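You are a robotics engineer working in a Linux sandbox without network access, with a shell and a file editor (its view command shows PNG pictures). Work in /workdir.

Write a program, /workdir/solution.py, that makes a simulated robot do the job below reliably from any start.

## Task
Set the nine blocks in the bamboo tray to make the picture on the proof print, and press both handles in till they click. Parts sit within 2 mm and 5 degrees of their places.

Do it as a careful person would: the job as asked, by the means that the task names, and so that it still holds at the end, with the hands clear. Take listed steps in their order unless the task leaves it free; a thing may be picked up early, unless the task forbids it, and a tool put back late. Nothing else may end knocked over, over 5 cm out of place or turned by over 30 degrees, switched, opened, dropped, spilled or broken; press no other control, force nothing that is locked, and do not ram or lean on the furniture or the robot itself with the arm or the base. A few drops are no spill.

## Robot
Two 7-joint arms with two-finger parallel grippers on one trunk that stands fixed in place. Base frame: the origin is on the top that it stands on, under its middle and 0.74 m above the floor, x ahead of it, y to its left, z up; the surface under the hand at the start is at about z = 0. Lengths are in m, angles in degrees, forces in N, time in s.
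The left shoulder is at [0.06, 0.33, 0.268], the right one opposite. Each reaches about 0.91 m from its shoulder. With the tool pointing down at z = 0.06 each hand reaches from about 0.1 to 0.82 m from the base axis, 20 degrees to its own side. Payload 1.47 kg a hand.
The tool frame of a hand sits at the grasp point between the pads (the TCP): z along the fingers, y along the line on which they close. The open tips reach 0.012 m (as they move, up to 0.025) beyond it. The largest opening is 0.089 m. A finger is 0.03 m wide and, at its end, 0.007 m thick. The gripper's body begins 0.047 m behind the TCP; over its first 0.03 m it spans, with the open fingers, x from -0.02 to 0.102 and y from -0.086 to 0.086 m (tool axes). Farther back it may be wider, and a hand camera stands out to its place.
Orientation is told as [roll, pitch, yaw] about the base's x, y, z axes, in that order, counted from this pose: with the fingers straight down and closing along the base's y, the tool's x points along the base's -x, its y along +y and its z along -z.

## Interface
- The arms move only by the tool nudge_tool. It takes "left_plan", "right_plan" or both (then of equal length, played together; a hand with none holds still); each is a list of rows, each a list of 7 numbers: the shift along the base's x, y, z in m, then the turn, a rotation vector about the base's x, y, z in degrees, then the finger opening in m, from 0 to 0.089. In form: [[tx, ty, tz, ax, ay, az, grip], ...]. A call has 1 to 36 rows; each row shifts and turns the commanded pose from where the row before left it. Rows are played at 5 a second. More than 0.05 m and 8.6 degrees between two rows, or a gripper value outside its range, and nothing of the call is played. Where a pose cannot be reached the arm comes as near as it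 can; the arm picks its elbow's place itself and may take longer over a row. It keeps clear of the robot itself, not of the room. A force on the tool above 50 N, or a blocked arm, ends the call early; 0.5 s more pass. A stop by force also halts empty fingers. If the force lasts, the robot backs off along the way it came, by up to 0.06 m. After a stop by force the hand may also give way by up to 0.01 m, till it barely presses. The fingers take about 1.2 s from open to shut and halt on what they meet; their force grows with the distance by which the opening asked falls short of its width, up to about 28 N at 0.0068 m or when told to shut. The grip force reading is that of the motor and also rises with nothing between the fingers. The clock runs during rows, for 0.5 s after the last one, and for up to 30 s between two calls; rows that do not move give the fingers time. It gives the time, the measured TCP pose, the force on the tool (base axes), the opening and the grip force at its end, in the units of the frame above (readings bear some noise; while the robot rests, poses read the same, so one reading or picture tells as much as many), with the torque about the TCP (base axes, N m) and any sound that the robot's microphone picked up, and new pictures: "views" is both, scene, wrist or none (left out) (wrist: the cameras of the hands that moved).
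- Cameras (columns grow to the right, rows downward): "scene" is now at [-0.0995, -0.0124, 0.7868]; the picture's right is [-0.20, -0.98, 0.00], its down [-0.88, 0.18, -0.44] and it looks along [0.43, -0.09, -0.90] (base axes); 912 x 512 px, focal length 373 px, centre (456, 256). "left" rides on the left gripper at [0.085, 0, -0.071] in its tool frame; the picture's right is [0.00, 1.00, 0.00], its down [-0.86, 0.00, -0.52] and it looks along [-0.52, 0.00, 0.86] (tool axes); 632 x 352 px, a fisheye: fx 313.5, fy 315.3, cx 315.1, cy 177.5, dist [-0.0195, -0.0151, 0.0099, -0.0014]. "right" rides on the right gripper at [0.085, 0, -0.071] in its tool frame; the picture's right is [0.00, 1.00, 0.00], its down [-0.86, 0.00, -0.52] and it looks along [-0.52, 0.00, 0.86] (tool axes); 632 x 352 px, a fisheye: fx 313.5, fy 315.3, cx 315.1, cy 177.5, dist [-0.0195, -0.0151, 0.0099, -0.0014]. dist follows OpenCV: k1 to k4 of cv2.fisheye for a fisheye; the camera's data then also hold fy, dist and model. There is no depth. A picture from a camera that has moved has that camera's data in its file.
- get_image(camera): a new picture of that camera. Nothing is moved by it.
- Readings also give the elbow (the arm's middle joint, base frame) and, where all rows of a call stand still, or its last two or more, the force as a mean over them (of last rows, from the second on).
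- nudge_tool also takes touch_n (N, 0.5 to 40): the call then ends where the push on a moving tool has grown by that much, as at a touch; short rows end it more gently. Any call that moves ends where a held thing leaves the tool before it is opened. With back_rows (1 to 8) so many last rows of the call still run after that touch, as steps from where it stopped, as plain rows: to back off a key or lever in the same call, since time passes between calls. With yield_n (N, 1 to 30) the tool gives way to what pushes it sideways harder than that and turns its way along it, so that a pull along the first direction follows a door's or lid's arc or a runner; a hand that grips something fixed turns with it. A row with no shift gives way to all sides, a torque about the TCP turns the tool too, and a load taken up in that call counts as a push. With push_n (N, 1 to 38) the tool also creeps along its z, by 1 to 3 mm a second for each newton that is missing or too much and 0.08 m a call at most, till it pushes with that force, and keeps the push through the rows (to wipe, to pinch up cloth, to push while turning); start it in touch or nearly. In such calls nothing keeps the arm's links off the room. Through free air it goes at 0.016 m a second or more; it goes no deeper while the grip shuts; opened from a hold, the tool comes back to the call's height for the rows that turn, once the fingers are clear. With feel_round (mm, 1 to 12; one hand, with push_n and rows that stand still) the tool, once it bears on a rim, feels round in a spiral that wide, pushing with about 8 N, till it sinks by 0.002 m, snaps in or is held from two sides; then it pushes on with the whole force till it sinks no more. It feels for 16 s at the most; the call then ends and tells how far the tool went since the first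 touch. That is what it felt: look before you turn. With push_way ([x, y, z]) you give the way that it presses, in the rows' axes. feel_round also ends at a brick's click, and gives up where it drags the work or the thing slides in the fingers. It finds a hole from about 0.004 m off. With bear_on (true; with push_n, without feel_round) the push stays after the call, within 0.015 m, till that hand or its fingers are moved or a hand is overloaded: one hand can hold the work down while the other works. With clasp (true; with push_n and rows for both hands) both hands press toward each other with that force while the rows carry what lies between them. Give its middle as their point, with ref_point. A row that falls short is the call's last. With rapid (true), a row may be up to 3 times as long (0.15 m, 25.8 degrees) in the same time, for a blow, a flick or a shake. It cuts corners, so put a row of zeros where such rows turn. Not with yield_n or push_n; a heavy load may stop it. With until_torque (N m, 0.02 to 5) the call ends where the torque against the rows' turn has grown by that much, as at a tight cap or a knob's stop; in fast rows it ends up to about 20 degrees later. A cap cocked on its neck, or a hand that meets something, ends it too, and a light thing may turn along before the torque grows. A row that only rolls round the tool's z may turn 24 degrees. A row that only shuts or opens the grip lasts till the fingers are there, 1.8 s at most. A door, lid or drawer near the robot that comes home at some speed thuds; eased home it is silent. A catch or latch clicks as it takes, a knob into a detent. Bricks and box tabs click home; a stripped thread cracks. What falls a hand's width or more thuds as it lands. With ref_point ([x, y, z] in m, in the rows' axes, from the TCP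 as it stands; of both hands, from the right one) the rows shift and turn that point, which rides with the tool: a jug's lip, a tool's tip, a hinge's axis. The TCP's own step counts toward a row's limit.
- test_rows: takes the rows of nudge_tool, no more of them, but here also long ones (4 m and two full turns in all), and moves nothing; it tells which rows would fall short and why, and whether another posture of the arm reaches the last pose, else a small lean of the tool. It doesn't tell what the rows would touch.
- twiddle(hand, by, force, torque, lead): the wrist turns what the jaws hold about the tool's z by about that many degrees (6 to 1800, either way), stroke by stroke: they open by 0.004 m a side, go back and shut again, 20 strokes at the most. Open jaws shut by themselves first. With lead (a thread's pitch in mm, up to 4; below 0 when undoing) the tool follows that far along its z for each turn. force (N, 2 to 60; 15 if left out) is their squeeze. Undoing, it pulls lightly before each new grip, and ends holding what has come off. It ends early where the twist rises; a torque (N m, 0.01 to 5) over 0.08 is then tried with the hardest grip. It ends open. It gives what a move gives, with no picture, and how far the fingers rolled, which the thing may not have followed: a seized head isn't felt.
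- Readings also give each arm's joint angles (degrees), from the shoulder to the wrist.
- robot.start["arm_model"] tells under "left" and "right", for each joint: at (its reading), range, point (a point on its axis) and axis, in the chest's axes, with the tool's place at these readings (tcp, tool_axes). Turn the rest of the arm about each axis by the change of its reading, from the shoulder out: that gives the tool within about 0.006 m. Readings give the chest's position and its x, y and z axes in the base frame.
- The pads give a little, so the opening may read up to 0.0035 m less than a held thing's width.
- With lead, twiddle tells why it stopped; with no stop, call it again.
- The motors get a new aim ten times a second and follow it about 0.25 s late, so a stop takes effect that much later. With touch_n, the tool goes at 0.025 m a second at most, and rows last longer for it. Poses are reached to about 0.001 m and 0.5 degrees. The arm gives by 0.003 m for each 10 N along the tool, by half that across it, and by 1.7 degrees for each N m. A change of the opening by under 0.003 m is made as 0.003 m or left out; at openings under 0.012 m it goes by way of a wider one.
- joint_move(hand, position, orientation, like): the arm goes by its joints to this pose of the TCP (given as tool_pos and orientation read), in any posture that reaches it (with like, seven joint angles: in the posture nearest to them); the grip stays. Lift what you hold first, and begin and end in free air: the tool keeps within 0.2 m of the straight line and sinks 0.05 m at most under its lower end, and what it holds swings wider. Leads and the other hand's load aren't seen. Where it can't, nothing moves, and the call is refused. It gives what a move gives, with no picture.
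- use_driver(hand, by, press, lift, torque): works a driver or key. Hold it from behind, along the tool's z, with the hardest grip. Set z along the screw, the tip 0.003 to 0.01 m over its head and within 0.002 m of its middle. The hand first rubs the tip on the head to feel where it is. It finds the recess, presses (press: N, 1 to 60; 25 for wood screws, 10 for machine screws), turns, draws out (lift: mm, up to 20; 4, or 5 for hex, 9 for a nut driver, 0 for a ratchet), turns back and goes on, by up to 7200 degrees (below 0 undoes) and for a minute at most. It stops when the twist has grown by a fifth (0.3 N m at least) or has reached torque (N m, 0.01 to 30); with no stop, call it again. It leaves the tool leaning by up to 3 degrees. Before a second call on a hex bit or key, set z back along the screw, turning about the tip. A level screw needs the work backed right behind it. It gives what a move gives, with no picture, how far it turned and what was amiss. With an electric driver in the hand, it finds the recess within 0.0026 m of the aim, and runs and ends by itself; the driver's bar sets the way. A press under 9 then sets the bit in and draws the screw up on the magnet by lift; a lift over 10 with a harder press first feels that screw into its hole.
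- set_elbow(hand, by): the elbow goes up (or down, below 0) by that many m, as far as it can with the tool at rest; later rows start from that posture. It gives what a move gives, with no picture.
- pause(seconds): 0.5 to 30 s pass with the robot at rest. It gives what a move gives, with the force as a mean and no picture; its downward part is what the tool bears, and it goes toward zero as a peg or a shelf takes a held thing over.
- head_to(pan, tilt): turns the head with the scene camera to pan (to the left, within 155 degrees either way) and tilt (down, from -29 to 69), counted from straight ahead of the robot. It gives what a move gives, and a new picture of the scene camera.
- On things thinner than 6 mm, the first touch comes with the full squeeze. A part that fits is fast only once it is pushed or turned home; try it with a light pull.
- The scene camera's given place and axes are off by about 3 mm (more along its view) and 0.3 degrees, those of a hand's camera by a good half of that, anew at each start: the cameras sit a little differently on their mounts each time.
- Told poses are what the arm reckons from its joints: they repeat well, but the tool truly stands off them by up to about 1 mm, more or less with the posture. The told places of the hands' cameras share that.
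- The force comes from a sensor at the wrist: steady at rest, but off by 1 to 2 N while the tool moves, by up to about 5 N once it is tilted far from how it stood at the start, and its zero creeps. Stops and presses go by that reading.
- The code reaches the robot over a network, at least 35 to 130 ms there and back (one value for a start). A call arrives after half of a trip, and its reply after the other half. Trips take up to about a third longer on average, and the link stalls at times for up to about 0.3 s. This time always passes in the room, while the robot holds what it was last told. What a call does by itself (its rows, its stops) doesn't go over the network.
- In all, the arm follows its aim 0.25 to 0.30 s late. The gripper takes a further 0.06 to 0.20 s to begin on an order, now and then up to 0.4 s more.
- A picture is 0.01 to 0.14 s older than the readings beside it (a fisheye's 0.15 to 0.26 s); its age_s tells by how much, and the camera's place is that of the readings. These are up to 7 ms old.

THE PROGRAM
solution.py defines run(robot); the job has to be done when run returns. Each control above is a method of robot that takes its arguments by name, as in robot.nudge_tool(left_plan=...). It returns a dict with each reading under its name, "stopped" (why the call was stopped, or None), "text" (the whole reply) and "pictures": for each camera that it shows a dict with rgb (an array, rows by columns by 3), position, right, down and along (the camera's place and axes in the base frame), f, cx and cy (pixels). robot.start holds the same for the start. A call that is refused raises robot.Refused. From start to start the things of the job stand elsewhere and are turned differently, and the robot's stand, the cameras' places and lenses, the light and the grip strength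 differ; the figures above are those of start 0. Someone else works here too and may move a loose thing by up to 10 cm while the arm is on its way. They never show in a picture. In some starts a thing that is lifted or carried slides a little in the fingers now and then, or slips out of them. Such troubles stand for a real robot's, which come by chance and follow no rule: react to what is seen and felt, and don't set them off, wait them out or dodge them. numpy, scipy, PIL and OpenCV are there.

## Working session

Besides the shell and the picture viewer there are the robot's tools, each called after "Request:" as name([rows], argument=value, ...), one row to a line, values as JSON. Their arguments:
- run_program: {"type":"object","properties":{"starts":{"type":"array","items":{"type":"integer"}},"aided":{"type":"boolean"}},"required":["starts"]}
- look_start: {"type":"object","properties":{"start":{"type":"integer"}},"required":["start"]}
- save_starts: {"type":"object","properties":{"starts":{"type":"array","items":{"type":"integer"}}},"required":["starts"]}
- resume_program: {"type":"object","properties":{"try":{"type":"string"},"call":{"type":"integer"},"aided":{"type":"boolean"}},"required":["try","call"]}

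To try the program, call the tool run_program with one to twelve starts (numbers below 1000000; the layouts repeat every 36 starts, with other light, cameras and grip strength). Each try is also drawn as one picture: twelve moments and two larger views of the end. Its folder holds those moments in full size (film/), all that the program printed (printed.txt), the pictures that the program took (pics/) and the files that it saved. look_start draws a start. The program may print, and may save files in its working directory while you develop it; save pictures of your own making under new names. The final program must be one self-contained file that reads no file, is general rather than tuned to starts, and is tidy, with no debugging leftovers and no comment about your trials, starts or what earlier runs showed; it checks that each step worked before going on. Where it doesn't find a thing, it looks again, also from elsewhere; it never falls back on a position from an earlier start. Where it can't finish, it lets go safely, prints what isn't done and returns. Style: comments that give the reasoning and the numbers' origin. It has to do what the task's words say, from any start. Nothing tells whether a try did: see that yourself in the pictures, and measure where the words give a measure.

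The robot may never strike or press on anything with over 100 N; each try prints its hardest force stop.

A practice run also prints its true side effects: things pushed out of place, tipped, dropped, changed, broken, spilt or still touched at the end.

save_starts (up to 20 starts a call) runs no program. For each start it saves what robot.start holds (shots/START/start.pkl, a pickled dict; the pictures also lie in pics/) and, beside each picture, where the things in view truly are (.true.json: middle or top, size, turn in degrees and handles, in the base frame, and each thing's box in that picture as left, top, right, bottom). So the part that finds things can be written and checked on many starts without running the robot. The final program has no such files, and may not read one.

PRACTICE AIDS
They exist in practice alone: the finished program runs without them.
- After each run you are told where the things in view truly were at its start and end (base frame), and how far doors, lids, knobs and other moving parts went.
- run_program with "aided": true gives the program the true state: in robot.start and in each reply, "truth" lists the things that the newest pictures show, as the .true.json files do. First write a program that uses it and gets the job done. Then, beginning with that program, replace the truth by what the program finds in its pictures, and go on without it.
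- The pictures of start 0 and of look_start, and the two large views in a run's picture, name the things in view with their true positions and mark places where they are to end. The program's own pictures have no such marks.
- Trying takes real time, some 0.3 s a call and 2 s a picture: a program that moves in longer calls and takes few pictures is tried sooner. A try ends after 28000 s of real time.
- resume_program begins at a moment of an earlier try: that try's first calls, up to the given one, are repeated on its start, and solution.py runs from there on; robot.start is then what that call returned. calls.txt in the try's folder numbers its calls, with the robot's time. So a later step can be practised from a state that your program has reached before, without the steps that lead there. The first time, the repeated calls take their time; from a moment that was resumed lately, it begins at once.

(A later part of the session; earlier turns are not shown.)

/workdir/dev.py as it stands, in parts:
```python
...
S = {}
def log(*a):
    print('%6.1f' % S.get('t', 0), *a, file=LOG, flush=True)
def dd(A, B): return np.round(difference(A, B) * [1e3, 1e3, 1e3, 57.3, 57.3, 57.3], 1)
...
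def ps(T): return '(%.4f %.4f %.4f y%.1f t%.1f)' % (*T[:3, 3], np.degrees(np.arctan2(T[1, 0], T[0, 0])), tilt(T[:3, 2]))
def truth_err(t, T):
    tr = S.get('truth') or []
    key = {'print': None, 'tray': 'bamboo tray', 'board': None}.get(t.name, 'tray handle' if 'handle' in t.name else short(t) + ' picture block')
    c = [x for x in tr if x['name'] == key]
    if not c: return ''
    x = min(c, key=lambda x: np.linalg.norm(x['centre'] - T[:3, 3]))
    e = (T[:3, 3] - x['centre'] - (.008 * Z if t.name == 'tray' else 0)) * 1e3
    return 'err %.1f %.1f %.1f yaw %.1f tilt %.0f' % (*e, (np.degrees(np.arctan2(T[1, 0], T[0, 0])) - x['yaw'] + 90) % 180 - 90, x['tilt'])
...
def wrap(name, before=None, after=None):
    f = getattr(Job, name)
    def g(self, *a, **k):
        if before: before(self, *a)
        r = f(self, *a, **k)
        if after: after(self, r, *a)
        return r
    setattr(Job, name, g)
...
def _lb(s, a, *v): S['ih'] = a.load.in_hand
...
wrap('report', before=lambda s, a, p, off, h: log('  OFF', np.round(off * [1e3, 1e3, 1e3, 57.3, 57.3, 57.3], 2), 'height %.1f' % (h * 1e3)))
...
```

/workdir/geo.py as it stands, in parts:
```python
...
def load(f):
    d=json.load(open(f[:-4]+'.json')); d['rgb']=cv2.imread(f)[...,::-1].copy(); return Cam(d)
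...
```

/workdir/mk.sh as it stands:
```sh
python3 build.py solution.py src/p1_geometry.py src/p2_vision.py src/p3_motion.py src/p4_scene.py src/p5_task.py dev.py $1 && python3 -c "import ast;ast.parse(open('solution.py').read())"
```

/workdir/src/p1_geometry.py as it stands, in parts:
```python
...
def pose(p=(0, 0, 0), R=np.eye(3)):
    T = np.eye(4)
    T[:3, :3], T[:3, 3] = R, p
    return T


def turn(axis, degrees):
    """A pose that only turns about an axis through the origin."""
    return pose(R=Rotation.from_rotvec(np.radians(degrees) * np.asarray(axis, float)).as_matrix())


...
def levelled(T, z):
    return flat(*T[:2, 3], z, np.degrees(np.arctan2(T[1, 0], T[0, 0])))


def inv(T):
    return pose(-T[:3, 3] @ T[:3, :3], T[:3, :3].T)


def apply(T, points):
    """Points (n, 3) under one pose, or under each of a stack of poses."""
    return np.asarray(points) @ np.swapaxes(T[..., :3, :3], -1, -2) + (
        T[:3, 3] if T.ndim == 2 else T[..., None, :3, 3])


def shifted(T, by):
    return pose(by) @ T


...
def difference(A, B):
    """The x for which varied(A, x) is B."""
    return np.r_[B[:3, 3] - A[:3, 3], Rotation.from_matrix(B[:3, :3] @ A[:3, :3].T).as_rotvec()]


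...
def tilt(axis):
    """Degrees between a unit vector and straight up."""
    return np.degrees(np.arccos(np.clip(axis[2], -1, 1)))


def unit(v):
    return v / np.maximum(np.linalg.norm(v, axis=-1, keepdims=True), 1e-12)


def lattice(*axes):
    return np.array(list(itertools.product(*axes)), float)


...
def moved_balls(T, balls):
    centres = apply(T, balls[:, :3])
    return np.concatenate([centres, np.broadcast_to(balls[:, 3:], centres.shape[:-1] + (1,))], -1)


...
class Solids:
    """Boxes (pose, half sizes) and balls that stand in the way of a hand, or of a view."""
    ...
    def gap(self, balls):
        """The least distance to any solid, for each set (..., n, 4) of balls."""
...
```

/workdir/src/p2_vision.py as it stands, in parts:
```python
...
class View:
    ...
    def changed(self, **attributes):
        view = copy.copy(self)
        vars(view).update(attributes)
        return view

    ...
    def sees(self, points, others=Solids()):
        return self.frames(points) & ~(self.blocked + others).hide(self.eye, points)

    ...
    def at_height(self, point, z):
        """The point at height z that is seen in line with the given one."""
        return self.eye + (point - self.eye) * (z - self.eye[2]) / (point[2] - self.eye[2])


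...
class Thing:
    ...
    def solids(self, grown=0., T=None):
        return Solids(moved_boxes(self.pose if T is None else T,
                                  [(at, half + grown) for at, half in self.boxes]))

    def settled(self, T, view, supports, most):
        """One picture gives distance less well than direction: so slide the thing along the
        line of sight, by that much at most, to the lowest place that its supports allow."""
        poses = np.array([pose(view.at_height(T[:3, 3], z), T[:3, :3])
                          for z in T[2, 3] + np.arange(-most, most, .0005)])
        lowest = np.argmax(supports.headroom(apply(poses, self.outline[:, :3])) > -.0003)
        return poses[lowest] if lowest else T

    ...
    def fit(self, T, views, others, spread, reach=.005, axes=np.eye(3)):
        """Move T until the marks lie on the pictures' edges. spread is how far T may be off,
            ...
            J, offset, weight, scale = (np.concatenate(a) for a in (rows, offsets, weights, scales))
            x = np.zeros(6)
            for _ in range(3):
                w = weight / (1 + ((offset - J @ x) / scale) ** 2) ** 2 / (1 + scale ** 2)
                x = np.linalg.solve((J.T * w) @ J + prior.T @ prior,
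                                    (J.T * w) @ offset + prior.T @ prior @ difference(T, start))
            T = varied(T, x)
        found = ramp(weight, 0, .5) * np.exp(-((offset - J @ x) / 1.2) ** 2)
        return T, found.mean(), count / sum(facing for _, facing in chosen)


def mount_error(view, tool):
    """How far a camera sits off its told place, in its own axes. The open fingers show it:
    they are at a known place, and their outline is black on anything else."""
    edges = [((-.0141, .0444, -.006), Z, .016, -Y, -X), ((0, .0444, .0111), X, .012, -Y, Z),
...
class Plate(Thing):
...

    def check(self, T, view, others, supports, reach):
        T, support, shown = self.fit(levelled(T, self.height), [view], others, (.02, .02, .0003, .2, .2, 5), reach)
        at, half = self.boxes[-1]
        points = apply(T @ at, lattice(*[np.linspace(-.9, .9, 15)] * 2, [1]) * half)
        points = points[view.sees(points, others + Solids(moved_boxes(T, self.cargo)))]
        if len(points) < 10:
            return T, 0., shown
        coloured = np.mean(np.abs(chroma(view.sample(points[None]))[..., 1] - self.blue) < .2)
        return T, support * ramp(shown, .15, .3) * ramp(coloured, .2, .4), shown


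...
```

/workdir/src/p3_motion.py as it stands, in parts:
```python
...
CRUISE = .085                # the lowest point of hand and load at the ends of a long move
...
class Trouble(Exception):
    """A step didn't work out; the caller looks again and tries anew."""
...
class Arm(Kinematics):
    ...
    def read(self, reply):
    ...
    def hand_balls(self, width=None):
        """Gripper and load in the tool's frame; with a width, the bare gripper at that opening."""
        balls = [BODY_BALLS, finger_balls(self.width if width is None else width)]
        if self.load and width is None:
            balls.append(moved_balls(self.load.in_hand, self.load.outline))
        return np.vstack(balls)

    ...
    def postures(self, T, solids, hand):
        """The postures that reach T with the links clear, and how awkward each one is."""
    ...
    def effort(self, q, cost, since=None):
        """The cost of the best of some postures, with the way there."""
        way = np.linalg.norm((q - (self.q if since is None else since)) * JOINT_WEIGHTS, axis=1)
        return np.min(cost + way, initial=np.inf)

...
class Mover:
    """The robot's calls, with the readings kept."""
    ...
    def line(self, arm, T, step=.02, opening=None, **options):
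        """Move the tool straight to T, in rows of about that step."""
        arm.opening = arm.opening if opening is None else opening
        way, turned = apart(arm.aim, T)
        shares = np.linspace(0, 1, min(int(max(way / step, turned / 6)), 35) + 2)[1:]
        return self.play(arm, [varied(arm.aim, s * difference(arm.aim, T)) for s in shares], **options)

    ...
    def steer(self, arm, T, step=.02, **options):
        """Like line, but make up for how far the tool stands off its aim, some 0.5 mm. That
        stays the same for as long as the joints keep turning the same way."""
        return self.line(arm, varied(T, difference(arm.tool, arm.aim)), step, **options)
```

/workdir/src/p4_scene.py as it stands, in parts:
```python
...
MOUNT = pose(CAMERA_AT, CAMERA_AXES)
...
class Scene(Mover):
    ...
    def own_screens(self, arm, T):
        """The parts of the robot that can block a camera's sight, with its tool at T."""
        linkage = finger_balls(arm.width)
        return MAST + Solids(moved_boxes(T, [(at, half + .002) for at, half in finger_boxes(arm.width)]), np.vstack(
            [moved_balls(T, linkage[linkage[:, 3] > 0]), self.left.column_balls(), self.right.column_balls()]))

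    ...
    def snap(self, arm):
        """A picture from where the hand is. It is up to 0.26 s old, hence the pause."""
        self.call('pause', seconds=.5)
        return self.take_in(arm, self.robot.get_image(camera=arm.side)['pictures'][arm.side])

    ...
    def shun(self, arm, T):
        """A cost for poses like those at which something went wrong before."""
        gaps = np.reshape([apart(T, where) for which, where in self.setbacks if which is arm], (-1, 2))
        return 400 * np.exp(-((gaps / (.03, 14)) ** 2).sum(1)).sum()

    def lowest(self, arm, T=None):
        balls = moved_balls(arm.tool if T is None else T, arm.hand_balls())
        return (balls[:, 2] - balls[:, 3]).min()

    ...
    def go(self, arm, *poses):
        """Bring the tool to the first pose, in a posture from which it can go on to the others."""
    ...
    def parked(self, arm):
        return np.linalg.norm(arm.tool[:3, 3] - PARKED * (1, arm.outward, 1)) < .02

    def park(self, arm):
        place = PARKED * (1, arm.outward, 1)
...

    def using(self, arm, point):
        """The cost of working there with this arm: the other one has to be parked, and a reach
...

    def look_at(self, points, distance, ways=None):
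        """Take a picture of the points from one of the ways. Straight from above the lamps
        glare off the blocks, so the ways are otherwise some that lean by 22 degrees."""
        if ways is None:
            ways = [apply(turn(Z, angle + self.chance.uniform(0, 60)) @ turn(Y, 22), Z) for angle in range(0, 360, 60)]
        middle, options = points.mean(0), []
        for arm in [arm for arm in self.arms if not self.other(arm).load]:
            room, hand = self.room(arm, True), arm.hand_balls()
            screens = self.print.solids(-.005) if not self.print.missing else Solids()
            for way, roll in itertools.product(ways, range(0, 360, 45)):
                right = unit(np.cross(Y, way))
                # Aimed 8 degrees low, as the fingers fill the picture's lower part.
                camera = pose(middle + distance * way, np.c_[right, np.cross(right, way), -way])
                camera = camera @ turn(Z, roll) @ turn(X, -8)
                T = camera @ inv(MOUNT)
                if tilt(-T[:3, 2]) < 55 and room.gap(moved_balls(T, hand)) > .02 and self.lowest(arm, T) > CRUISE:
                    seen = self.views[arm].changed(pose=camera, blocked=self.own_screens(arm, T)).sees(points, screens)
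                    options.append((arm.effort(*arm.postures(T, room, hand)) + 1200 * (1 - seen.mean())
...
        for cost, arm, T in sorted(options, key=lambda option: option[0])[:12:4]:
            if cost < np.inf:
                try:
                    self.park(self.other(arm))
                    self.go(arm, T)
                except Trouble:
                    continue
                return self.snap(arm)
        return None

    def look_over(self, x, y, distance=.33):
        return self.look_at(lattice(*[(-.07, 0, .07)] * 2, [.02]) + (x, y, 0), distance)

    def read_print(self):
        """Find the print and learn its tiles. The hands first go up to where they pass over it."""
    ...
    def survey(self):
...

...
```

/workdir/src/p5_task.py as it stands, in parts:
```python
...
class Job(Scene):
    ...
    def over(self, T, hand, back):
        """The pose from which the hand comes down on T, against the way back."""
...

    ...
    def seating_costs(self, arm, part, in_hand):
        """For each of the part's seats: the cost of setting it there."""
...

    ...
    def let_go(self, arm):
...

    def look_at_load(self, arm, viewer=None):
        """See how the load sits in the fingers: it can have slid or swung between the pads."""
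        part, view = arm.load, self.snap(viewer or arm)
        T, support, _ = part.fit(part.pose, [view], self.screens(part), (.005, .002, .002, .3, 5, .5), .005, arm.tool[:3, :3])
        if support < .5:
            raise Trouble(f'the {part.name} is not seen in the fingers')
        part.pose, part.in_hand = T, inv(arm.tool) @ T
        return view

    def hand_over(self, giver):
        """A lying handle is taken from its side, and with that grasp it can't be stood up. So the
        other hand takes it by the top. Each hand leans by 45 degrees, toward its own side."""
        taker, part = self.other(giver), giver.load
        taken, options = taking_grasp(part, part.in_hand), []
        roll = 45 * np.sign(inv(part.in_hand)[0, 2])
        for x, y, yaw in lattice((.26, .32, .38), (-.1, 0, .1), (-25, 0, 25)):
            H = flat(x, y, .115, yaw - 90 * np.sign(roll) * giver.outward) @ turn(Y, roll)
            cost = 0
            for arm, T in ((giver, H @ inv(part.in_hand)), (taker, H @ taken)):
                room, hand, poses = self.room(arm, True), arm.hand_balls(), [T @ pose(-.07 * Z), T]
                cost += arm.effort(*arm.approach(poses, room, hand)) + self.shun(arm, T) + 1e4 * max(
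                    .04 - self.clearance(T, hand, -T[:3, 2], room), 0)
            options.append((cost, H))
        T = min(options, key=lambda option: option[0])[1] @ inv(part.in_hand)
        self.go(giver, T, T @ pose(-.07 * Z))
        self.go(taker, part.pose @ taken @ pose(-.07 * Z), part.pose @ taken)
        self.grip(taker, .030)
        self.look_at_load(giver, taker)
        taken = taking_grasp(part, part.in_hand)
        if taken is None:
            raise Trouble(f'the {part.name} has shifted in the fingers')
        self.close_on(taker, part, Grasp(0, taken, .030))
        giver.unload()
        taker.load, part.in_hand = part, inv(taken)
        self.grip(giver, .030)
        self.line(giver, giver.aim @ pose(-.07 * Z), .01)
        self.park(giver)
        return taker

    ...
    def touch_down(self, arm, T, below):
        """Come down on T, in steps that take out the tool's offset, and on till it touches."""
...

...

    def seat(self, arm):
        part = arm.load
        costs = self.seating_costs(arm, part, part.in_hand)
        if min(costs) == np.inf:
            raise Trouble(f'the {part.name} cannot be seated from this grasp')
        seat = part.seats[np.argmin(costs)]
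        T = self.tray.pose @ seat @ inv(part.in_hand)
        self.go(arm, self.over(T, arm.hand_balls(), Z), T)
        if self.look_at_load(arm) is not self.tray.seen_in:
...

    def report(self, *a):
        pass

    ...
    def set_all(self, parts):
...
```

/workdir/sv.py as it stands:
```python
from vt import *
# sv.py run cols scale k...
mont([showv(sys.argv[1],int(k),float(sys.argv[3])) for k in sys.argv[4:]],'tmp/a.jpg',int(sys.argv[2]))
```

```bash
cd /workdir && export OMP_NUM_THREADS=1 && grep -n -B12 -A6 PRESS runs/013_start31/log.txt | cut -c1-170 | head -44; python3 sv.py 013_start31 2 1.1 13 15 19 12 17 18
```

```text
149- 620.6   HANDOVER from right
150- 631.4 view 63 call 411 left eye [0.275 0.025 0.239] 0.6s
151- 631.4   in hand change [0.3 1.3 1.1 0.1 0.5 0.1] err -0.0 0.2 -2.5 yaw 0.4 tilt 45 tray (0.2640 -0.1486 0.0269 y-89.9 t0.2) True
152- 631.4   close_on left handle 2 (0.3800 -0.0998 0.1135 y-90.6 t44.9) err -0.0 0.2 -2.5 yaw 0.4 tilt 45 cost 0 yaw 180 lean 0 at [-0.    -0.019  0.033] open 0.030
153- 642.9   handed; width 0.0141 F [ 0.9 -0.4 -0.2]
154- 646.2 view 64 call 420 left eye [ 0.16  -0.042  0.212] 1.0s
155- 646.2   in hand change [-0.2 -0.1  0.1 -0.   0.7 -0. ] err -1.1 0.3 -1.4 yaw 0.1 tilt 0 tray (0.2643 -0.1488 0.0266 y-89.8 t0.4) True
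156- 654.5   touch z 0.0809 off [ 0.9 -0.1 -1.4 -0.3 -0.1 -0.2] F [ 0.3 -0.6  0.1] True
157- 655.6 view 65 call 427 left eye [ 0.158 -0.039  0.152] 1.0s
158- 655.6   in hand change [-2.   0.2  0.4  0.1  1.   0. ] err 1.0 0.3 -2.5 yaw -0.0 tilt 1 tray (0.2643 -0.1489 0.0266 y-89.8 t0.5) True
159- 655.6   OFF [ 0.57 -3.36 -0.66  0.36 -0.8   0.22] height -2.5
160- 663.5   touch z 0.0737 off [-0.1  0.  -7.2 -0.1 -0.  -0.2] F [ 0.1 -1.2  0.3] True
161: 666.7   PRESS (0.2639 -0.0412 0.0428 y-90.0 t1.0) err -1.1 0.8 0.8 yaw -0.0 tilt 0
162- 674.0   call 437 nudge_tool stopped in row 21 (left hand): the force on the tool changed by as much as was asked; the commanded pose now lies on the row's line, as f
163- 676.4 == PICK handle 1
164- 681.9 view 66 call 443 left eye [0.191 0.145 0.182] 0.3s found orange(0.1594 0.0466 0.0172 y167.5 t0.7)err 0.4 0.6 0.2 yaw 0.5 tilt 0
165- 684.9 view 67 call 446 left eye [0.192 0.145 0.141] 0.4s
166- 684.9   close_on left handle 1 (0.2715 0.0827 0.0177 y18.8 t89.9) err -0.5 -1.3 -0.3 yaw -41.2 tilt 90 cost 20 yaw 45 lean 90 at [-0.021  0.015  0.016] open 0.030
167- 693.0   HANDOVER from left
--
182- 742.3   SET ASIDE handle 1
183- 758.0 == PICK handle 1
184- 761.8 view 72 call 495 right eye [0.397 0.123 0.181] 0.3s
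185- 764.4 view 73 call 498 right eye [0.395 0.122 0.167] 0.3s
186- 764.4   close_on right handle 1 (0.3052 0.0693 0.0327 y120.6 t0.2) err -0.8 0.3 -0.3 yaw 0.6 tilt 0 cost 0 yaw 180 lean 0 at [-0.    -0.019  0.033] open 0.030
187- 776.8 view 74 call 507 right eye [ 0.369 -0.257  0.211] 0.2s
188- 776.8   in hand change [-0.2  0.7  0.2  0.1 -0.1  0.1] err 0.1 -1.0 0.1 yaw 0.1 tilt 1 tray (0.2635 -0.1505 0.0267 y-89.9 t0.0) True
189- 783.9   touch z 0.0824 off [ 0.3 -0.3  0.3  0.1 -0.1 -0. ] F [-0.2 -0.3  0.6] True
190- 785.0 view 75 call 514 right eye [ 0.369 -0.26   0.154] 0.1s
191- 785.0   in hand change [-0.6 -0.4  0.  -0.   0.2 -0. ] err -0.5 0.1 -0.0 yaw 0.1 tilt 0 tray (0.2638 -0.1500 0.0268 y-89.9 t0.1) True
192- 785.0   OFF [ 0.11  2.84 -0.29 -0.1   0.36 -0.08] height -0.3
193- 791.9   touch z 0.0759 off [ 0.3  0.1 -6.5 -0.   0.1 -0.1] F [0.2 0.  0.1] True
194: 795.0   PRESS (0.2641 -0.2579 0.0428 y89.9 t0.2) err -0.9 0.1 0.8 yaw -0.1 tilt 0
195- 801.9   call 524 nudge_tool stopped in row 19 (right hand): the force on the tool changed by as much as was asked; the commanded pose now lies on the row's line, as 
```

View /workdir/tmp/a.jpg

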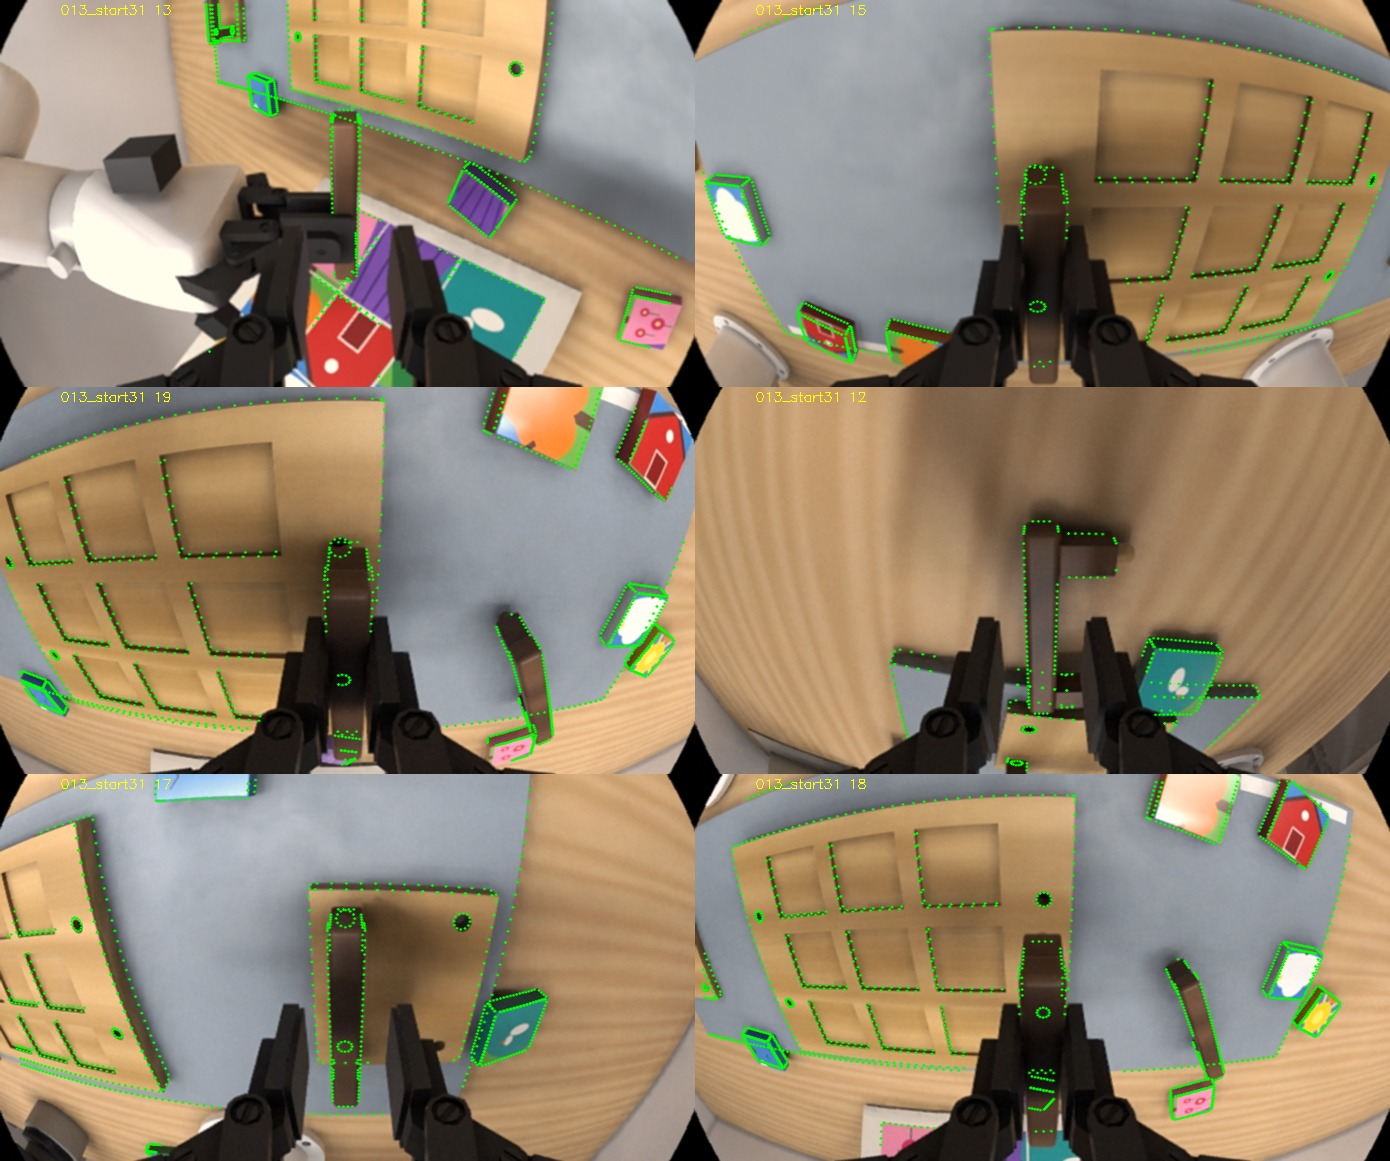

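```bash
cd /workdir && sed -n '512,526p' runs/013_start31/calls.txt | cut -c1-170; grep -c heard runs/013_start31/log.txt; grep heard runs/013_start31/log.txt | cut -c170-400; cat > exp9.py <<'E'
def run(robot):
    s=Mover(robot); a=s.right
    T0=shifted(a.tool,(.0824-a.tool[2,3])*Z); print(T0[:3,3])
    s.line(a,shifted(T0,.004*Z),.003,opening=.002)
    def peck(dx,dy,dyaw=0):
        c=T0[:3,3]+.019*X
        T=pose(c+(dx,dy,0))@turn(Z,dyaw)@pose(-c)@T0
        for h in (.003,.0015): s.steer(a,shifted(T,h*Z),.004)
        s.steer(a,shifted(T,-.005*Z),.001,touch_n=3)
        d=dd(T0,a.tool); f=a.force.copy()
        s.line(a,shifted(a.aim,(T0[2,3]+.004-a.tool[2,3])*Z),.002)
        print(dx*1e3,dy*1e3,dyaw,'->',d,f,'IN' if d[2]<-2.5 else '')
    for v in (0,.3,.6,.9,1.2,-.3,-.6,-.9,-1.2): peck(v*1e-3,0)
    for v in (0,.3,.6,.9,1.2,-.3,-.6,-.9,-1.2): peck(0,v*1e-3)
    for v in (0,.4,.8,1.2,-.4,-.8,-1.2): peck(0,0,v)
E
sh mk.sh exp9.py
```

```text
512 785.0 s pause
513 785.1 s get_image
514 786.1 s nudge_tool
515 787.2 s nudge_tool
516 788.1 s nudge_tool
517 788.9 s nudge_tool
518 791.9 s nudge_tool
519 793.1 s nudge_tool
520 795.0 s nudge_tool
521 796.5 s nudge_tool
522 797.5 s nudge_tool
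523 801.9 s nudge_tool
524 803.2 s nudge_tool
525 804.0 s nudge_tool
2
along as the tool got ['heard: snap']
 along as the tool got ['heard: snap']
```

Request:
resume_program(try="runs/013_start31", call=517, aided=true)

```text
start 31: the program ran to its end; ended at 944 s after 101 calls; force stops 0; side effects: none; picture: runs/014_start31/film.png
truly, at the start (base frame, m): bamboo tray middle [0.265, -0.15, 0.019], turned -90.0 degrees; blue picture block middle [0.383, -0.35, 0.017], turned -5.0 degrees; white picture block middle [0.279, 0.165, 0.017], turned -95.0 degrees; yellow picture block middle [0.334, 0.24, 0.006], turned -113.0 degrees; green picture block middle [-0.001, -0.206, 0.006], turned -76.0 degrees; red picture block middle [0.163, 0.127, 0.017], turned 71.0 degrees; orange picture block middle [0.159, 0.046, 0.017], turned 167.0 degrees; teal picture block middle [0.224, -0.519, 0.012], turned 91.0 degrees; purple picture block middle [0.413, -0.056, 0.011], turned 73.0 degrees; pink picture block middle [0.446, 0.118, 0.006], turned -164.0 degrees; tray handle middle [0.26, -0.412, 0.035], turned -90.0 degrees; tray handle middle [0.292, -0.548, 0.013], turned -90.0 degrees; proof print middle [0.557, -0.094, 0.133], turned -87.0 degrees; picture work board middle [0.26, -0.15, 0.011], turned -90.0 degrees
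truly, at the end (base frame, m): bamboo tray middle [0.265, -0.15, 0.019], turned -90.0 degrees; blue picture block middle [0.383, -0.35, 0.017], turned -5.0 degrees; white picture block middle [0.279, 0.165, 0.017], turned -95.0 degrees; yellow picture block middle [0.334, 0.24, 0.006], turned -113.0 degrees; green picture block middle [-0.001, -0.206, 0.006], turned -76.0 degrees; red picture block middle [0.163, 0.127, 0.017], turned 71.0 degrees; orange picture block middle [0.159, 0.046, 0.017], turned 167.0 degrees; teal picture block middle [0.224, -0.52, 0.012], turned 90.0 degrees; purple picture block middle [0.415, -0.056, 0.006], turned 74.0 degrees; pink picture block middle [0.446, 0.118, 0.006], turned -164.0 degrees; tray handle middle [0.263, 0.071, 0.018], turned -130.0 degrees; tray handle middle [0.231, -0.06, 0.034], turned 120.0 degrees; picture work board middle [0.26, -0.15, 0.011], turned -90.0 degrees; proof print middle [0.557, -0.094, 0.133], turned -87.0 degrees; white printed t-shirt middle [0.186, 0.515, 0.024], its own corners (two of the hem, then the upper outer ends) [[0.179, 0.545, 0.001], [0.167, 0.523, 0.001], [0.21, 0.466, 0.001], [0.106, 0.531, 0.007]], the middle of its top edge [0.247, 0.516, 0.01], 23% lying open
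[ 0.283 -0.257  0.082]
0.0 0.0 0 -> [ 0.5  0.2 -4.6  0.   0.   0. ] [-0.1  0.1  0.5] IN
0.3 0.0 0 -> [ 0.3  0.2 -4.5  0.   0.   0. ] [ 0.2 -0.1  0.4] IN
0.6 0.0 0 -> [ 0.4 -0.3 -4.4  0.   0.   0. ] [-0.4  0.3  0. ] IN
0.9000000000000001 0.0 0 -> [ 0.9  0.3 -5.3  0.   0.   0. ] [ 0.  -0.2  0.2] IN
1.2 0.0 0 -> [ 1.3 -0.2 -5.2  0.   0.   0. ] [-0.3  0.3  0.4] IN
-0.3 0.0 0 -> [-0.2 -0.6 -4.7  0.   0.   0. ] [0.  0.  0.3] IN
-0.6 0.0 0 -> [-0.4  0.5 -5.   0.   0.   0. ] [-0.1 -0.1  0.4] IN
-0.9000000000000001 0.0 0 -> [-1.   0.1 -5.   0.   0.   0. ] [-0.3  0.1  0.4] IN
-1.2 0.0 0 -> [-1.   0.3 -5.4  0.   0.   0. ] [ 0.  -0.2  0. ] IN
0.0 0.0 0 -> [ 0.2 -0.5 -5.3  0.   0.   0. ] [-0.2  0.   0.7] IN
0.0 0.3 0 -> [-0.1  0.4 -5.1  0.   0.   0. ] [ 0.2 -0.1  0.1] IN
0.0 0.6 0 -> [ 0.   0.6 -5.5  0.   0.   0. ] [ 0.  -0.6  0. ] IN
0.0 0.9000000000000001 0 -> [-0.5  0.7 -4.6  0.   0.   0. ] [ 0.1 -0.3  0.1] IN
0.0 1.2 0 -> [ 0.5  1.3 -5.5  0.   0.   0. ] [-0.3 -0.1  0.2] IN
0.0 -0.3 0 -> [ 0.2  0.3 -5.3  0.   0.   0. ] [0.2 0.4 0. ] IN
0.0 -0.6 0 -> [-0.4  0.  -5.2  0.   0.   0. ] [-0.1  0.4  0.5] IN
0.0 -0.9000000000000001 0 -> [-0.2 -0.2 -5.5  0.   0.   0. ] [-0.3  0.1  0.5] IN
0.0 -1.2 0 -> [-0.2 -1.1 -5.3  0.   0.   0. ] [ 0.1 -0.1  0.1] IN
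0.0 0.0 0 -> [-0.4 -0.2 -4.5  0.   0.   0. ] [0.1 0.2 1. ] IN
0.0 0.0 0.4 -> [-0.2 -0.2 -5.2  0.  -0.   0.5] [-0.3  0.2  0.3] IN
0.0 0.0 0.8 -> [-0.2 -0.3 -5.4 -0.   0.   1. ] [-0.1 -0.1  0.6] IN
0.0 0.0 1.2 -> [-0.6 -0.5 -4.7 -0.1  0.1  1. ] [0.  0.2 0.5] IN
0.0 0.0 -0.4 -> [ 0.7  0.5 -4.4  0.   0.1 -0.4] [ 0.1 -0.1  0. ] IN
0.0 0.0 -0.8 -> [ 0.4  0.3 -5.6 -0.  -0.2 -1.2] [-0.8 -0.1  0.5] IN
0.0 0.0 -1.2 -> [-0.6  0.8 -5.5 -0.  -0.2 -1.1] [-0.1  0.   0.2] IN
```

```bash
cd /workdir && cat > ed.py <<'E'
def edit(p):
    global s,path
    path='/workdir/'+p; s=open(path).read()
def rep(a,b):
    global s
    assert s.count(a)==1,(s.count(a),a)
    s=s.replace(a,b); open(path,'w').write(s)
def between(a,b,new):
    global s
    assert s.count(a)==1,(s.count(a),a)
    i=s.index(a); j=s.index(b,i+1) if b else len(s)
    s=s[:i]+new+s[j:]; open(path,'w').write(s)
E
python3 - <<'E'
from ed import *
edit('src/p2_vision.py')
rep('''        return T, found.mean(), count / sum(facing for _, facing in chosen)
''','''        return T, found.mean(), count / sum(facing for _, facing in chosen)

    def fit_held(self, T, views, others, tool, reach=.005):
        """Between the pads it can slide, and swing about the line on which they close."""
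        return self.fit(T, views, others, (.005, .002, .002, .3, 5, .5), reach, tool[:3, :3])[:2]
''')
rep('''    def check(self, T, view, others, supports, reach):
        T = self.settled(T, view, supports, .03)
''','''    def fit_held(self, T, views, others, tool, reach=.008):
        T, _ = super().fit_held(T, [view.handles_alone for view in views], others, tool, reach)
        return super().fit_held(T, views, others, tool, .0015)

    def check(self, T, view, others, supports, reach):
        T = self.settled(T, view, supports, .03)
''')
edit('src/p4_scene.py')
between('    def look_at(self','    def look_over','''    def look_at(self, points, distance, ways):
        """Take a picture of the points, with a free hand's camera, from one of the ways."""
        middle, options = points.mean(0), []
        for arm in [arm for arm in self.arms if not arm.load]:
            other = self.other(arm)
            room, hand = self.room(arm, not other.load), arm.hand_balls()
            screens = self.print.solids(-.005) if not self.print.missing else Solids()
            screens += other.solids() if other.load else Solids()
            for way, roll in itertools.product(ways, range(0, 360, 45)):
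                right = unit(np.cross(Y, way))
                # Aimed 8 degrees low, as the fingers fill the picture's lower part.
                camera = pose(middle + distance * way, np.c_[right, np.cross(right, way), -way])
                camera = camera @ turn(Z, roll) @ turn(X, -8)
                T = camera @ inv(MOUNT)
                if tilt(-T[:3, 2]) < 65 and room.gap(moved_balls(T, hand)) > .02 and self.lowest(arm, T) > CRUISE:
                    seen = self.views[arm].changed(pose=camera, blocked=self.own_screens(arm, T)).sees(points, screens)
                    options.append((arm.effort(*arm.postures(T, room, hand)) + 1200 * (1 - seen.mean())
                                    + self.shun(arm, T) + self.using(arm, middle), arm, T))
        for cost, arm, T in sorted(options, key=lambda option: option[0])[:12:4]:
            if cost < np.inf:
                try:
                    if not self.other(arm).load:
                        self.park(self.other(arm))
                    self.go(arm, T)
                except Trouble:
                    continue
                return self.snap(arm)
        return None

''')
rep('''        return self.look_at(lattice(*[(-.07, 0, .07)] * 2, [.02]) + (x, y, 0), distance)
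''','''        """Straight from above the lamps glare off the blocks, so the view leans by 22 degrees."""
        ways = [apply(turn(Z, angle + self.chance.uniform(0, 60)) @ turn(Y, 22), Z) for angle in range(0, 360, 60)]
        return self.look_at(lattice(*[(-.07, 0, .07)] * 2, [.02]) + (x, y, 0), distance, ways)
''')
edit('src/p5_task.py')
between('    def look_at_load','    def hand_over','''    def fit_load(self, arm, *views):
        part = arm.load
        T, support = part.fit_held(part.pose, views, self.screens(part), arm.tool)
        if support < .4:
            raise Trouble(f'the {part.name} is not seen in the fingers')
        part.pose, part.in_hand = T, inv(arm.tool) @ T

''')
rep("self.look_at_load(giver, taker)","self.fit_load(giver, self.snap(taker))")
between('    def seat(self, arm):','    def report','''    def view_of_tray(self, arm):
        view = self.snap(arm)
        if view is not self.tray.seen_in:
            raise Trouble('the tray is not where it was')
        return view

    def sight_block(self, arm, height):
        """One picture of both block and tray, so that the camera's own errors drop out. The
        block's height over the tray tells how far along the line of sight it is."""
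        block, view = arm.load, self.view_of_tray(arm)
        self.fit_load(arm, view)
        seen = apply(inv(self.tray.pose) @ block.pose, block.outline[:, :3])[:, 2].min()
        block.pose = pose(view.at_height(block.pose[:3, 3], block.pose[2, 3] + height - seen), block.pose[:3, :3])
        block.in_hand = inv(arm.tool) @ block.pose

    def sight_handle(self, arm, height):
        """The hand's own camera looks along the bar; the other hand's looks across it. Each
        picture is tied to the tray that it shows, so that the two arms' errors drop out."""
        handle, viewer = arm.load, self.other(arm)
        if self.parked(viewer):
            points = apply(handle.pose, lattice([0], (-.052, -.04, .04, .052), (-.02, 0, .02)))
            for distance, angles in ((.20, (0, 20, -20)), (.24, (0, 25, -25, 50, -50))):
                if self.look_at(points, distance, [apply(levelled(handle.pose, 0) @ turn(Z, side + angle) @ turn(Y, lean), Z)
                                                   - handle.pose[:3, 3] * (1, 1, 0)
                                                   for side in (0, 180) for angle in angles for lean in (42, 52)]):
                    break
        side = self.view_of_tray(viewer)
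        tray = self.tray.pose
        own = self.view_of_tray(arm)
        side = side.changed(pose=self.tray.pose @ inv(tray) @ side.pose)
        self.fit_load(arm, side)
        self.fit_load(arm, side, own)

    def seat(self, arm):
        part = arm.load
        costs = self.seating_costs(arm, part, part.in_hand)
        if min(costs) == np.inf:
            raise Trouble(f'the {part.name} cannot be seated from this grasp')
        seat = part.seats[np.argmin(costs)]
        T = self.tray.pose @ seat @ inv(part.in_hand)
        self.go(arm, self.over(T, arm.hand_balls(), Z), T)
        view = self.view_of_tray(arm)
        if isinstance(part, Block):
            self.fit_load(arm, view)
        # It is first set on the rim, on purpose: that tells the tool's height when it is not in.
        on_rim = pose(part.depth * Z) @ seat
        T = self.tray.pose @ on_rim @ inv(part.in_hand) @ pose(.0025 * Y)
        self.line(arm, shifted(T, .012 * Z), .01, touch_n=6)
        self.touch_down(arm, T, .007)
        rim = arm.tool[2, 3]
        for _ in range(4):
            (self.sight_block if isinstance(part, Block) else self.sight_handle)(arm, arm.tool[2, 3] - rim)
            self.report(arm, part, difference(part.pose, self.tray.pose @ on_rim), 0)
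            T = self.tray.pose @ on_rim @ inv(part.in_hand)
            self.line(arm, shifted(arm.aim, (rim + .005 - arm.tool[2, 3]) * Z))
            self.raster(arm, T)
            self.touch_down(arm, T, part.depth + .003)
            if arm.tool[2, 3] < rim - .6 * part.depth:
                break
        sunk = arm.tool[2, 3] < rim - .6 * part.depth
        self.let_go(arm)
        self.line(arm, shifted(arm.aim, .03 * Z), .006)
        if not sunk:
            raise Trouble(f'the {part.name} does not go in')
        return seat

    def raster(self, *a):
        pass

''')
edit('dev.py')
rep("wrap('look_at_load', before=_lb, after=lambda s, r, a, *v: log('  in hand change', dd(S['ih'], a.load.in_hand), truth_err(a.load, a.load.pose), 'tray', ps(s.tray.pose), s.tray.seen_in is r))",
"wrap('fit_load', before=_lb, after=lambda s, r, a, *v: log('  in hand change', dd(S['ih'], a.load.in_hand), truth_err(a.load, a.load.pose), 'tray', ps(s.tray.pose)))")
E
cat > exp9.py <<'E'
def raster(s,a,T0):
    print('side view', s.views[s.other(a)].k, s.other(a).side)
    c=(T0@a.load.in_hand)[:3,3]
    def peck(dx,dy,dyaw=0):
        T=pose(c+(dx,dy,0))@turn(Z,dyaw)@pose(-c)@T0
        for h in (.0045,.003): s.steer(a,shifted(T,h*Z),.004)
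        s.steer(a,shifted(T,-.006*Z),.001,touch_n=3)
        d=dd(T0,a.tool); f=a.force.copy()
        s.line(a,shifted(a.aim,(T0[2,3]+.006-a.tool[2,3])*Z),.002)
        log('peck',dx*1e3,dy*1e3,dyaw,'->',d,f)
        return '%5.1f'%d[2]
    v=(-1.5,-1,-.5,0,.5,1,1.5)
    for x in v: print('x %4.1f'%x,*[peck(x*1e-3,y*1e-3) for y in v])
    print('yaw',*[peck(0,0,w) for w in v])
    s.sight_handle(a,0); print('after',dd(s.tray.pose@a.load.seats[0],a.load.pose),dd(s.tray.pose@a.load.seats[2],a.load.pose), dd(T0,a.tool))
    raise SystemExit
Job.raster=raster
def run(robot):
    s=Job(robot)
    s.read_print(); s.survey()
    try: s.set_all([min(s.handles,key=lambda h:tilt(h.pose[:3,2]))])
    except SystemExit: pass
E
sh mk.sh exp9.py
```

```text
(no output)
```

Request:
run_program(starts=[31,15], aided=true)

```text
start 31: the program ran to its end; ended at 452 s after 295 calls; force stops 0; side effects: pic handle0 is still touched; picture: runs/015_start31/film.png
truly, at the start (base frame, m): bamboo tray middle [0.265, -0.15, 0.019], turned -90.0 degrees; blue picture block middle [0.383, -0.35, 0.017], turned -5.0 degrees; white picture block middle [0.279, 0.165, 0.017], turned -95.0 degrees; yellow picture block middle [0.334, 0.24, 0.006], turned -113.0 degrees; green picture block middle [-0.001, -0.206, 0.006], turned -76.0 degrees; red picture block middle [0.163, 0.127, 0.017], turned 71.0 degrees; orange picture block middle [0.159, 0.046, 0.017], turned 167.0 degrees; teal picture block middle [0.224, -0.519, 0.012], turned 91.0 degrees; purple picture block middle [0.413, -0.056, 0.011], turned 73.0 degrees; pink picture block middle [0.446, 0.118, 0.006], turned -164.0 degrees; tray handle middle [0.26, -0.412, 0.035], turned -90.0 degrees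; tray handle middle [0.292, -0.548, 0.013], turned -90.0 degrees; proof print middle [0.557, -0.094, 0.133], turned -87.0 degrees; picture work board middle [0.26, -0.15, 0.011], turned -90.0 degrees
truly, at the end (base frame, m): bamboo tray middle [0.265, -0.15, 0.019], turned -90.0 degrees; blue picture block middle [0.383, -0.35, 0.017], turned -5.0 degrees; white picture block middle [0.279, 0.165, 0.017], turned -95.0 degrees; yellow picture block middle [0.334, 0.24, 0.006], turned -113.0 degrees; green picture block middle [-0.001, -0.206, 0.006], turned -76.0 degrees; red picture block middle [0.163, 0.127, 0.017], turned 71.0 degrees; orange picture block middle [0.159, 0.046, 0.017], turned 167.0 degrees; teal picture block middle [0.224, -0.52, 0.012], turned 90.0 degrees; purple picture block middle [0.414, -0.056, 0.011], turned 74.0 degrees; pink picture block middle [0.446, 0.118, 0.006], turned -164.0 degrees; tray handle middle [0.265, -0.041, 0.058], turned 92.0 degrees; tray handle middle [0.292, -0.548, 0.013], turned -90.0 degrees; picture work board middle [0.26, -0.15, 0.011], turned -90.0 degrees; proof print middle [0.557, -0.094, 0.133], turned -87.0 degrees
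side view 15 left
x -1.5  -2.3  -3.7  -5.8  -5.8  -4.5  -3.4  -2.7
x -1.0  -4.0  -4.4  -6.2  -4.0  -3.1  -3.1  -2.9
x -0.5  -6.5  -4.6  -4.5  -4.2  -3.8  -3.5  -2.7
x  0.0  -2.9  -4.0  -4.2  -3.9  -4.0  -4.1  -3.0
x  0.5  -6.2  -2.3  -2.5  -2.6  -2.3  -3.1  -1.9
x  1.0  -2.2  -2.6  -2.4  -2.5  -2.5  -2.6  -2.5
x  1.5  -2.6  -2.7  -2.4  -2.5  -2.5  -2.7  -2.7
yaw  -2.8  -3.0  -3.6  -3.6  -2.9  -3.3  -2.9
after [-0.1  0.5 14.1  0.1  0.3  1.3] [ -1.2 216.5  14.7   0.1   0.3   1.3] [ 0.2 -0.   5.7  0.1  0.1  1.6]

start 15: the program ran to its end; ended at 416 s after 297 calls; force stops 0; side effects: pic handle0 is still touched; picture: runs/015_start15/film.png
truly, at the start (base frame, m): bamboo tray middle [0.277, -0.026, 0.019], turned -1.0 degrees; blue picture block middle [0.431, -0.261, 0.006], turned 55.0 degrees; white picture block middle [0.232, 0.279, 0.017], turned -99.0 degrees; yellow picture block middle [0.477, 0.214, 0.006], turned 166.0 degrees; green picture block middle [0.161, -0.239, 0.017], turned 139.0 degrees; red picture block middle [0.388, 0.274, 0.017], turned 147.0 degrees; orange picture block middle [0.187, 0.187, 0.017], turned 41.0 degrees; teal picture block middle [0.286, -0.203, 0.017], turned 97.0 degrees; purple picture block middle [0.313, 0.283, 0.017], turned 167.0 degrees; pink picture block middle [0.349, 0.152, 0.017], turned 148.0 degrees; tray handle middle [0.288, -0.323, 0.035], turned 9.0 degrees; tray handle middle [0.156, -0.17, 0.018], turned 179.0 degrees; proof print middle [0.602, 0.001, 0.133], turned -87.0 degrees; picture work board middle [0.281, -0.042, 0.011], turned -95.0 degrees; white printed t-shirt middle [0.236, 0.666, 0.024], its own corners (two of the hem, then the upper outer ends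) [[0.229, 0.695, 0.001], [0.217, 0.673, 0.001], [0.259, 0.616, 0.001], [0.155, 0.682, 0.007]], the middle of its top edge [0.297, 0.666, 0.01], 23% lying open
truly, at the end (base frame, m): bamboo tray middle [0.276, -0.026, 0.019], turned -1.0 degrees; white picture block middle [0.232, 0.279, 0.017], turned -99.0 degrees; yellow picture block middle [0.477, 0.214, 0.006], turned 166.0 degrees; green picture block middle [0.161, -0.239, 0.017], turned 139.0 degrees; red picture block middle [0.388, 0.274, 0.017], turned 147.0 degrees; orange picture block middle [0.187, 0.187, 0.017], turned 41.0 degrees; teal picture block middle [0.286, -0.203, 0.017], turned 97.0 degrees; purple picture block middle [0.313, 0.283, 0.017], turned 167.0 degrees; pink picture block middle [0.349, 0.152, 0.017], turned 148.0 degrees; tray handle middle [0.168, -0.023, 0.057], turned 0.0 degrees; tray handle middle [0.156, -0.17, 0.018], turned 179.0 degrees; picture work board middle [0.281, -0.042, 0.011], turned -95.0 degrees; proof print middle [0.602, 0.001, 0.133], turned -87.0 degrees
side view 15 left
x -1.5  -1.3  -1.8  -2.1  -2.3  -1.7  -1.3  -1.4
x -1.0  -6.2  -2.7  -2.6  -2.2  -1.3  -1.4  -1.6
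x -0.5  -3.4  -3.0  -1.4  -2.8  -1.8  -1.3  -1.5
x  0.0  -3.3  -2.9  -2.9  -1.6  -1.7  -1.5  -1.7
x  0.5  -3.1  -3.1  -3.1  -2.7  -2.7  -1.7  -1.5
x  1.0  -4.6  -2.8  -2.6  -2.3  -1.7  -1.5  -1.7
x  1.5  -2.2  -2.0  -2.0  -1.7  -1.8  -1.6  -1.9
yaw  -2.6  -3.2  -3.2  -2.7  -2.9  -3.3  -3.0
after [-0.3  1.1 14.8 -0.   0.4  1.5] [-216.3    6.1   14.4   -0.     0.4    1.5] [ 0.3  0.5  6.3 -0.2  0.3  1.5]
```

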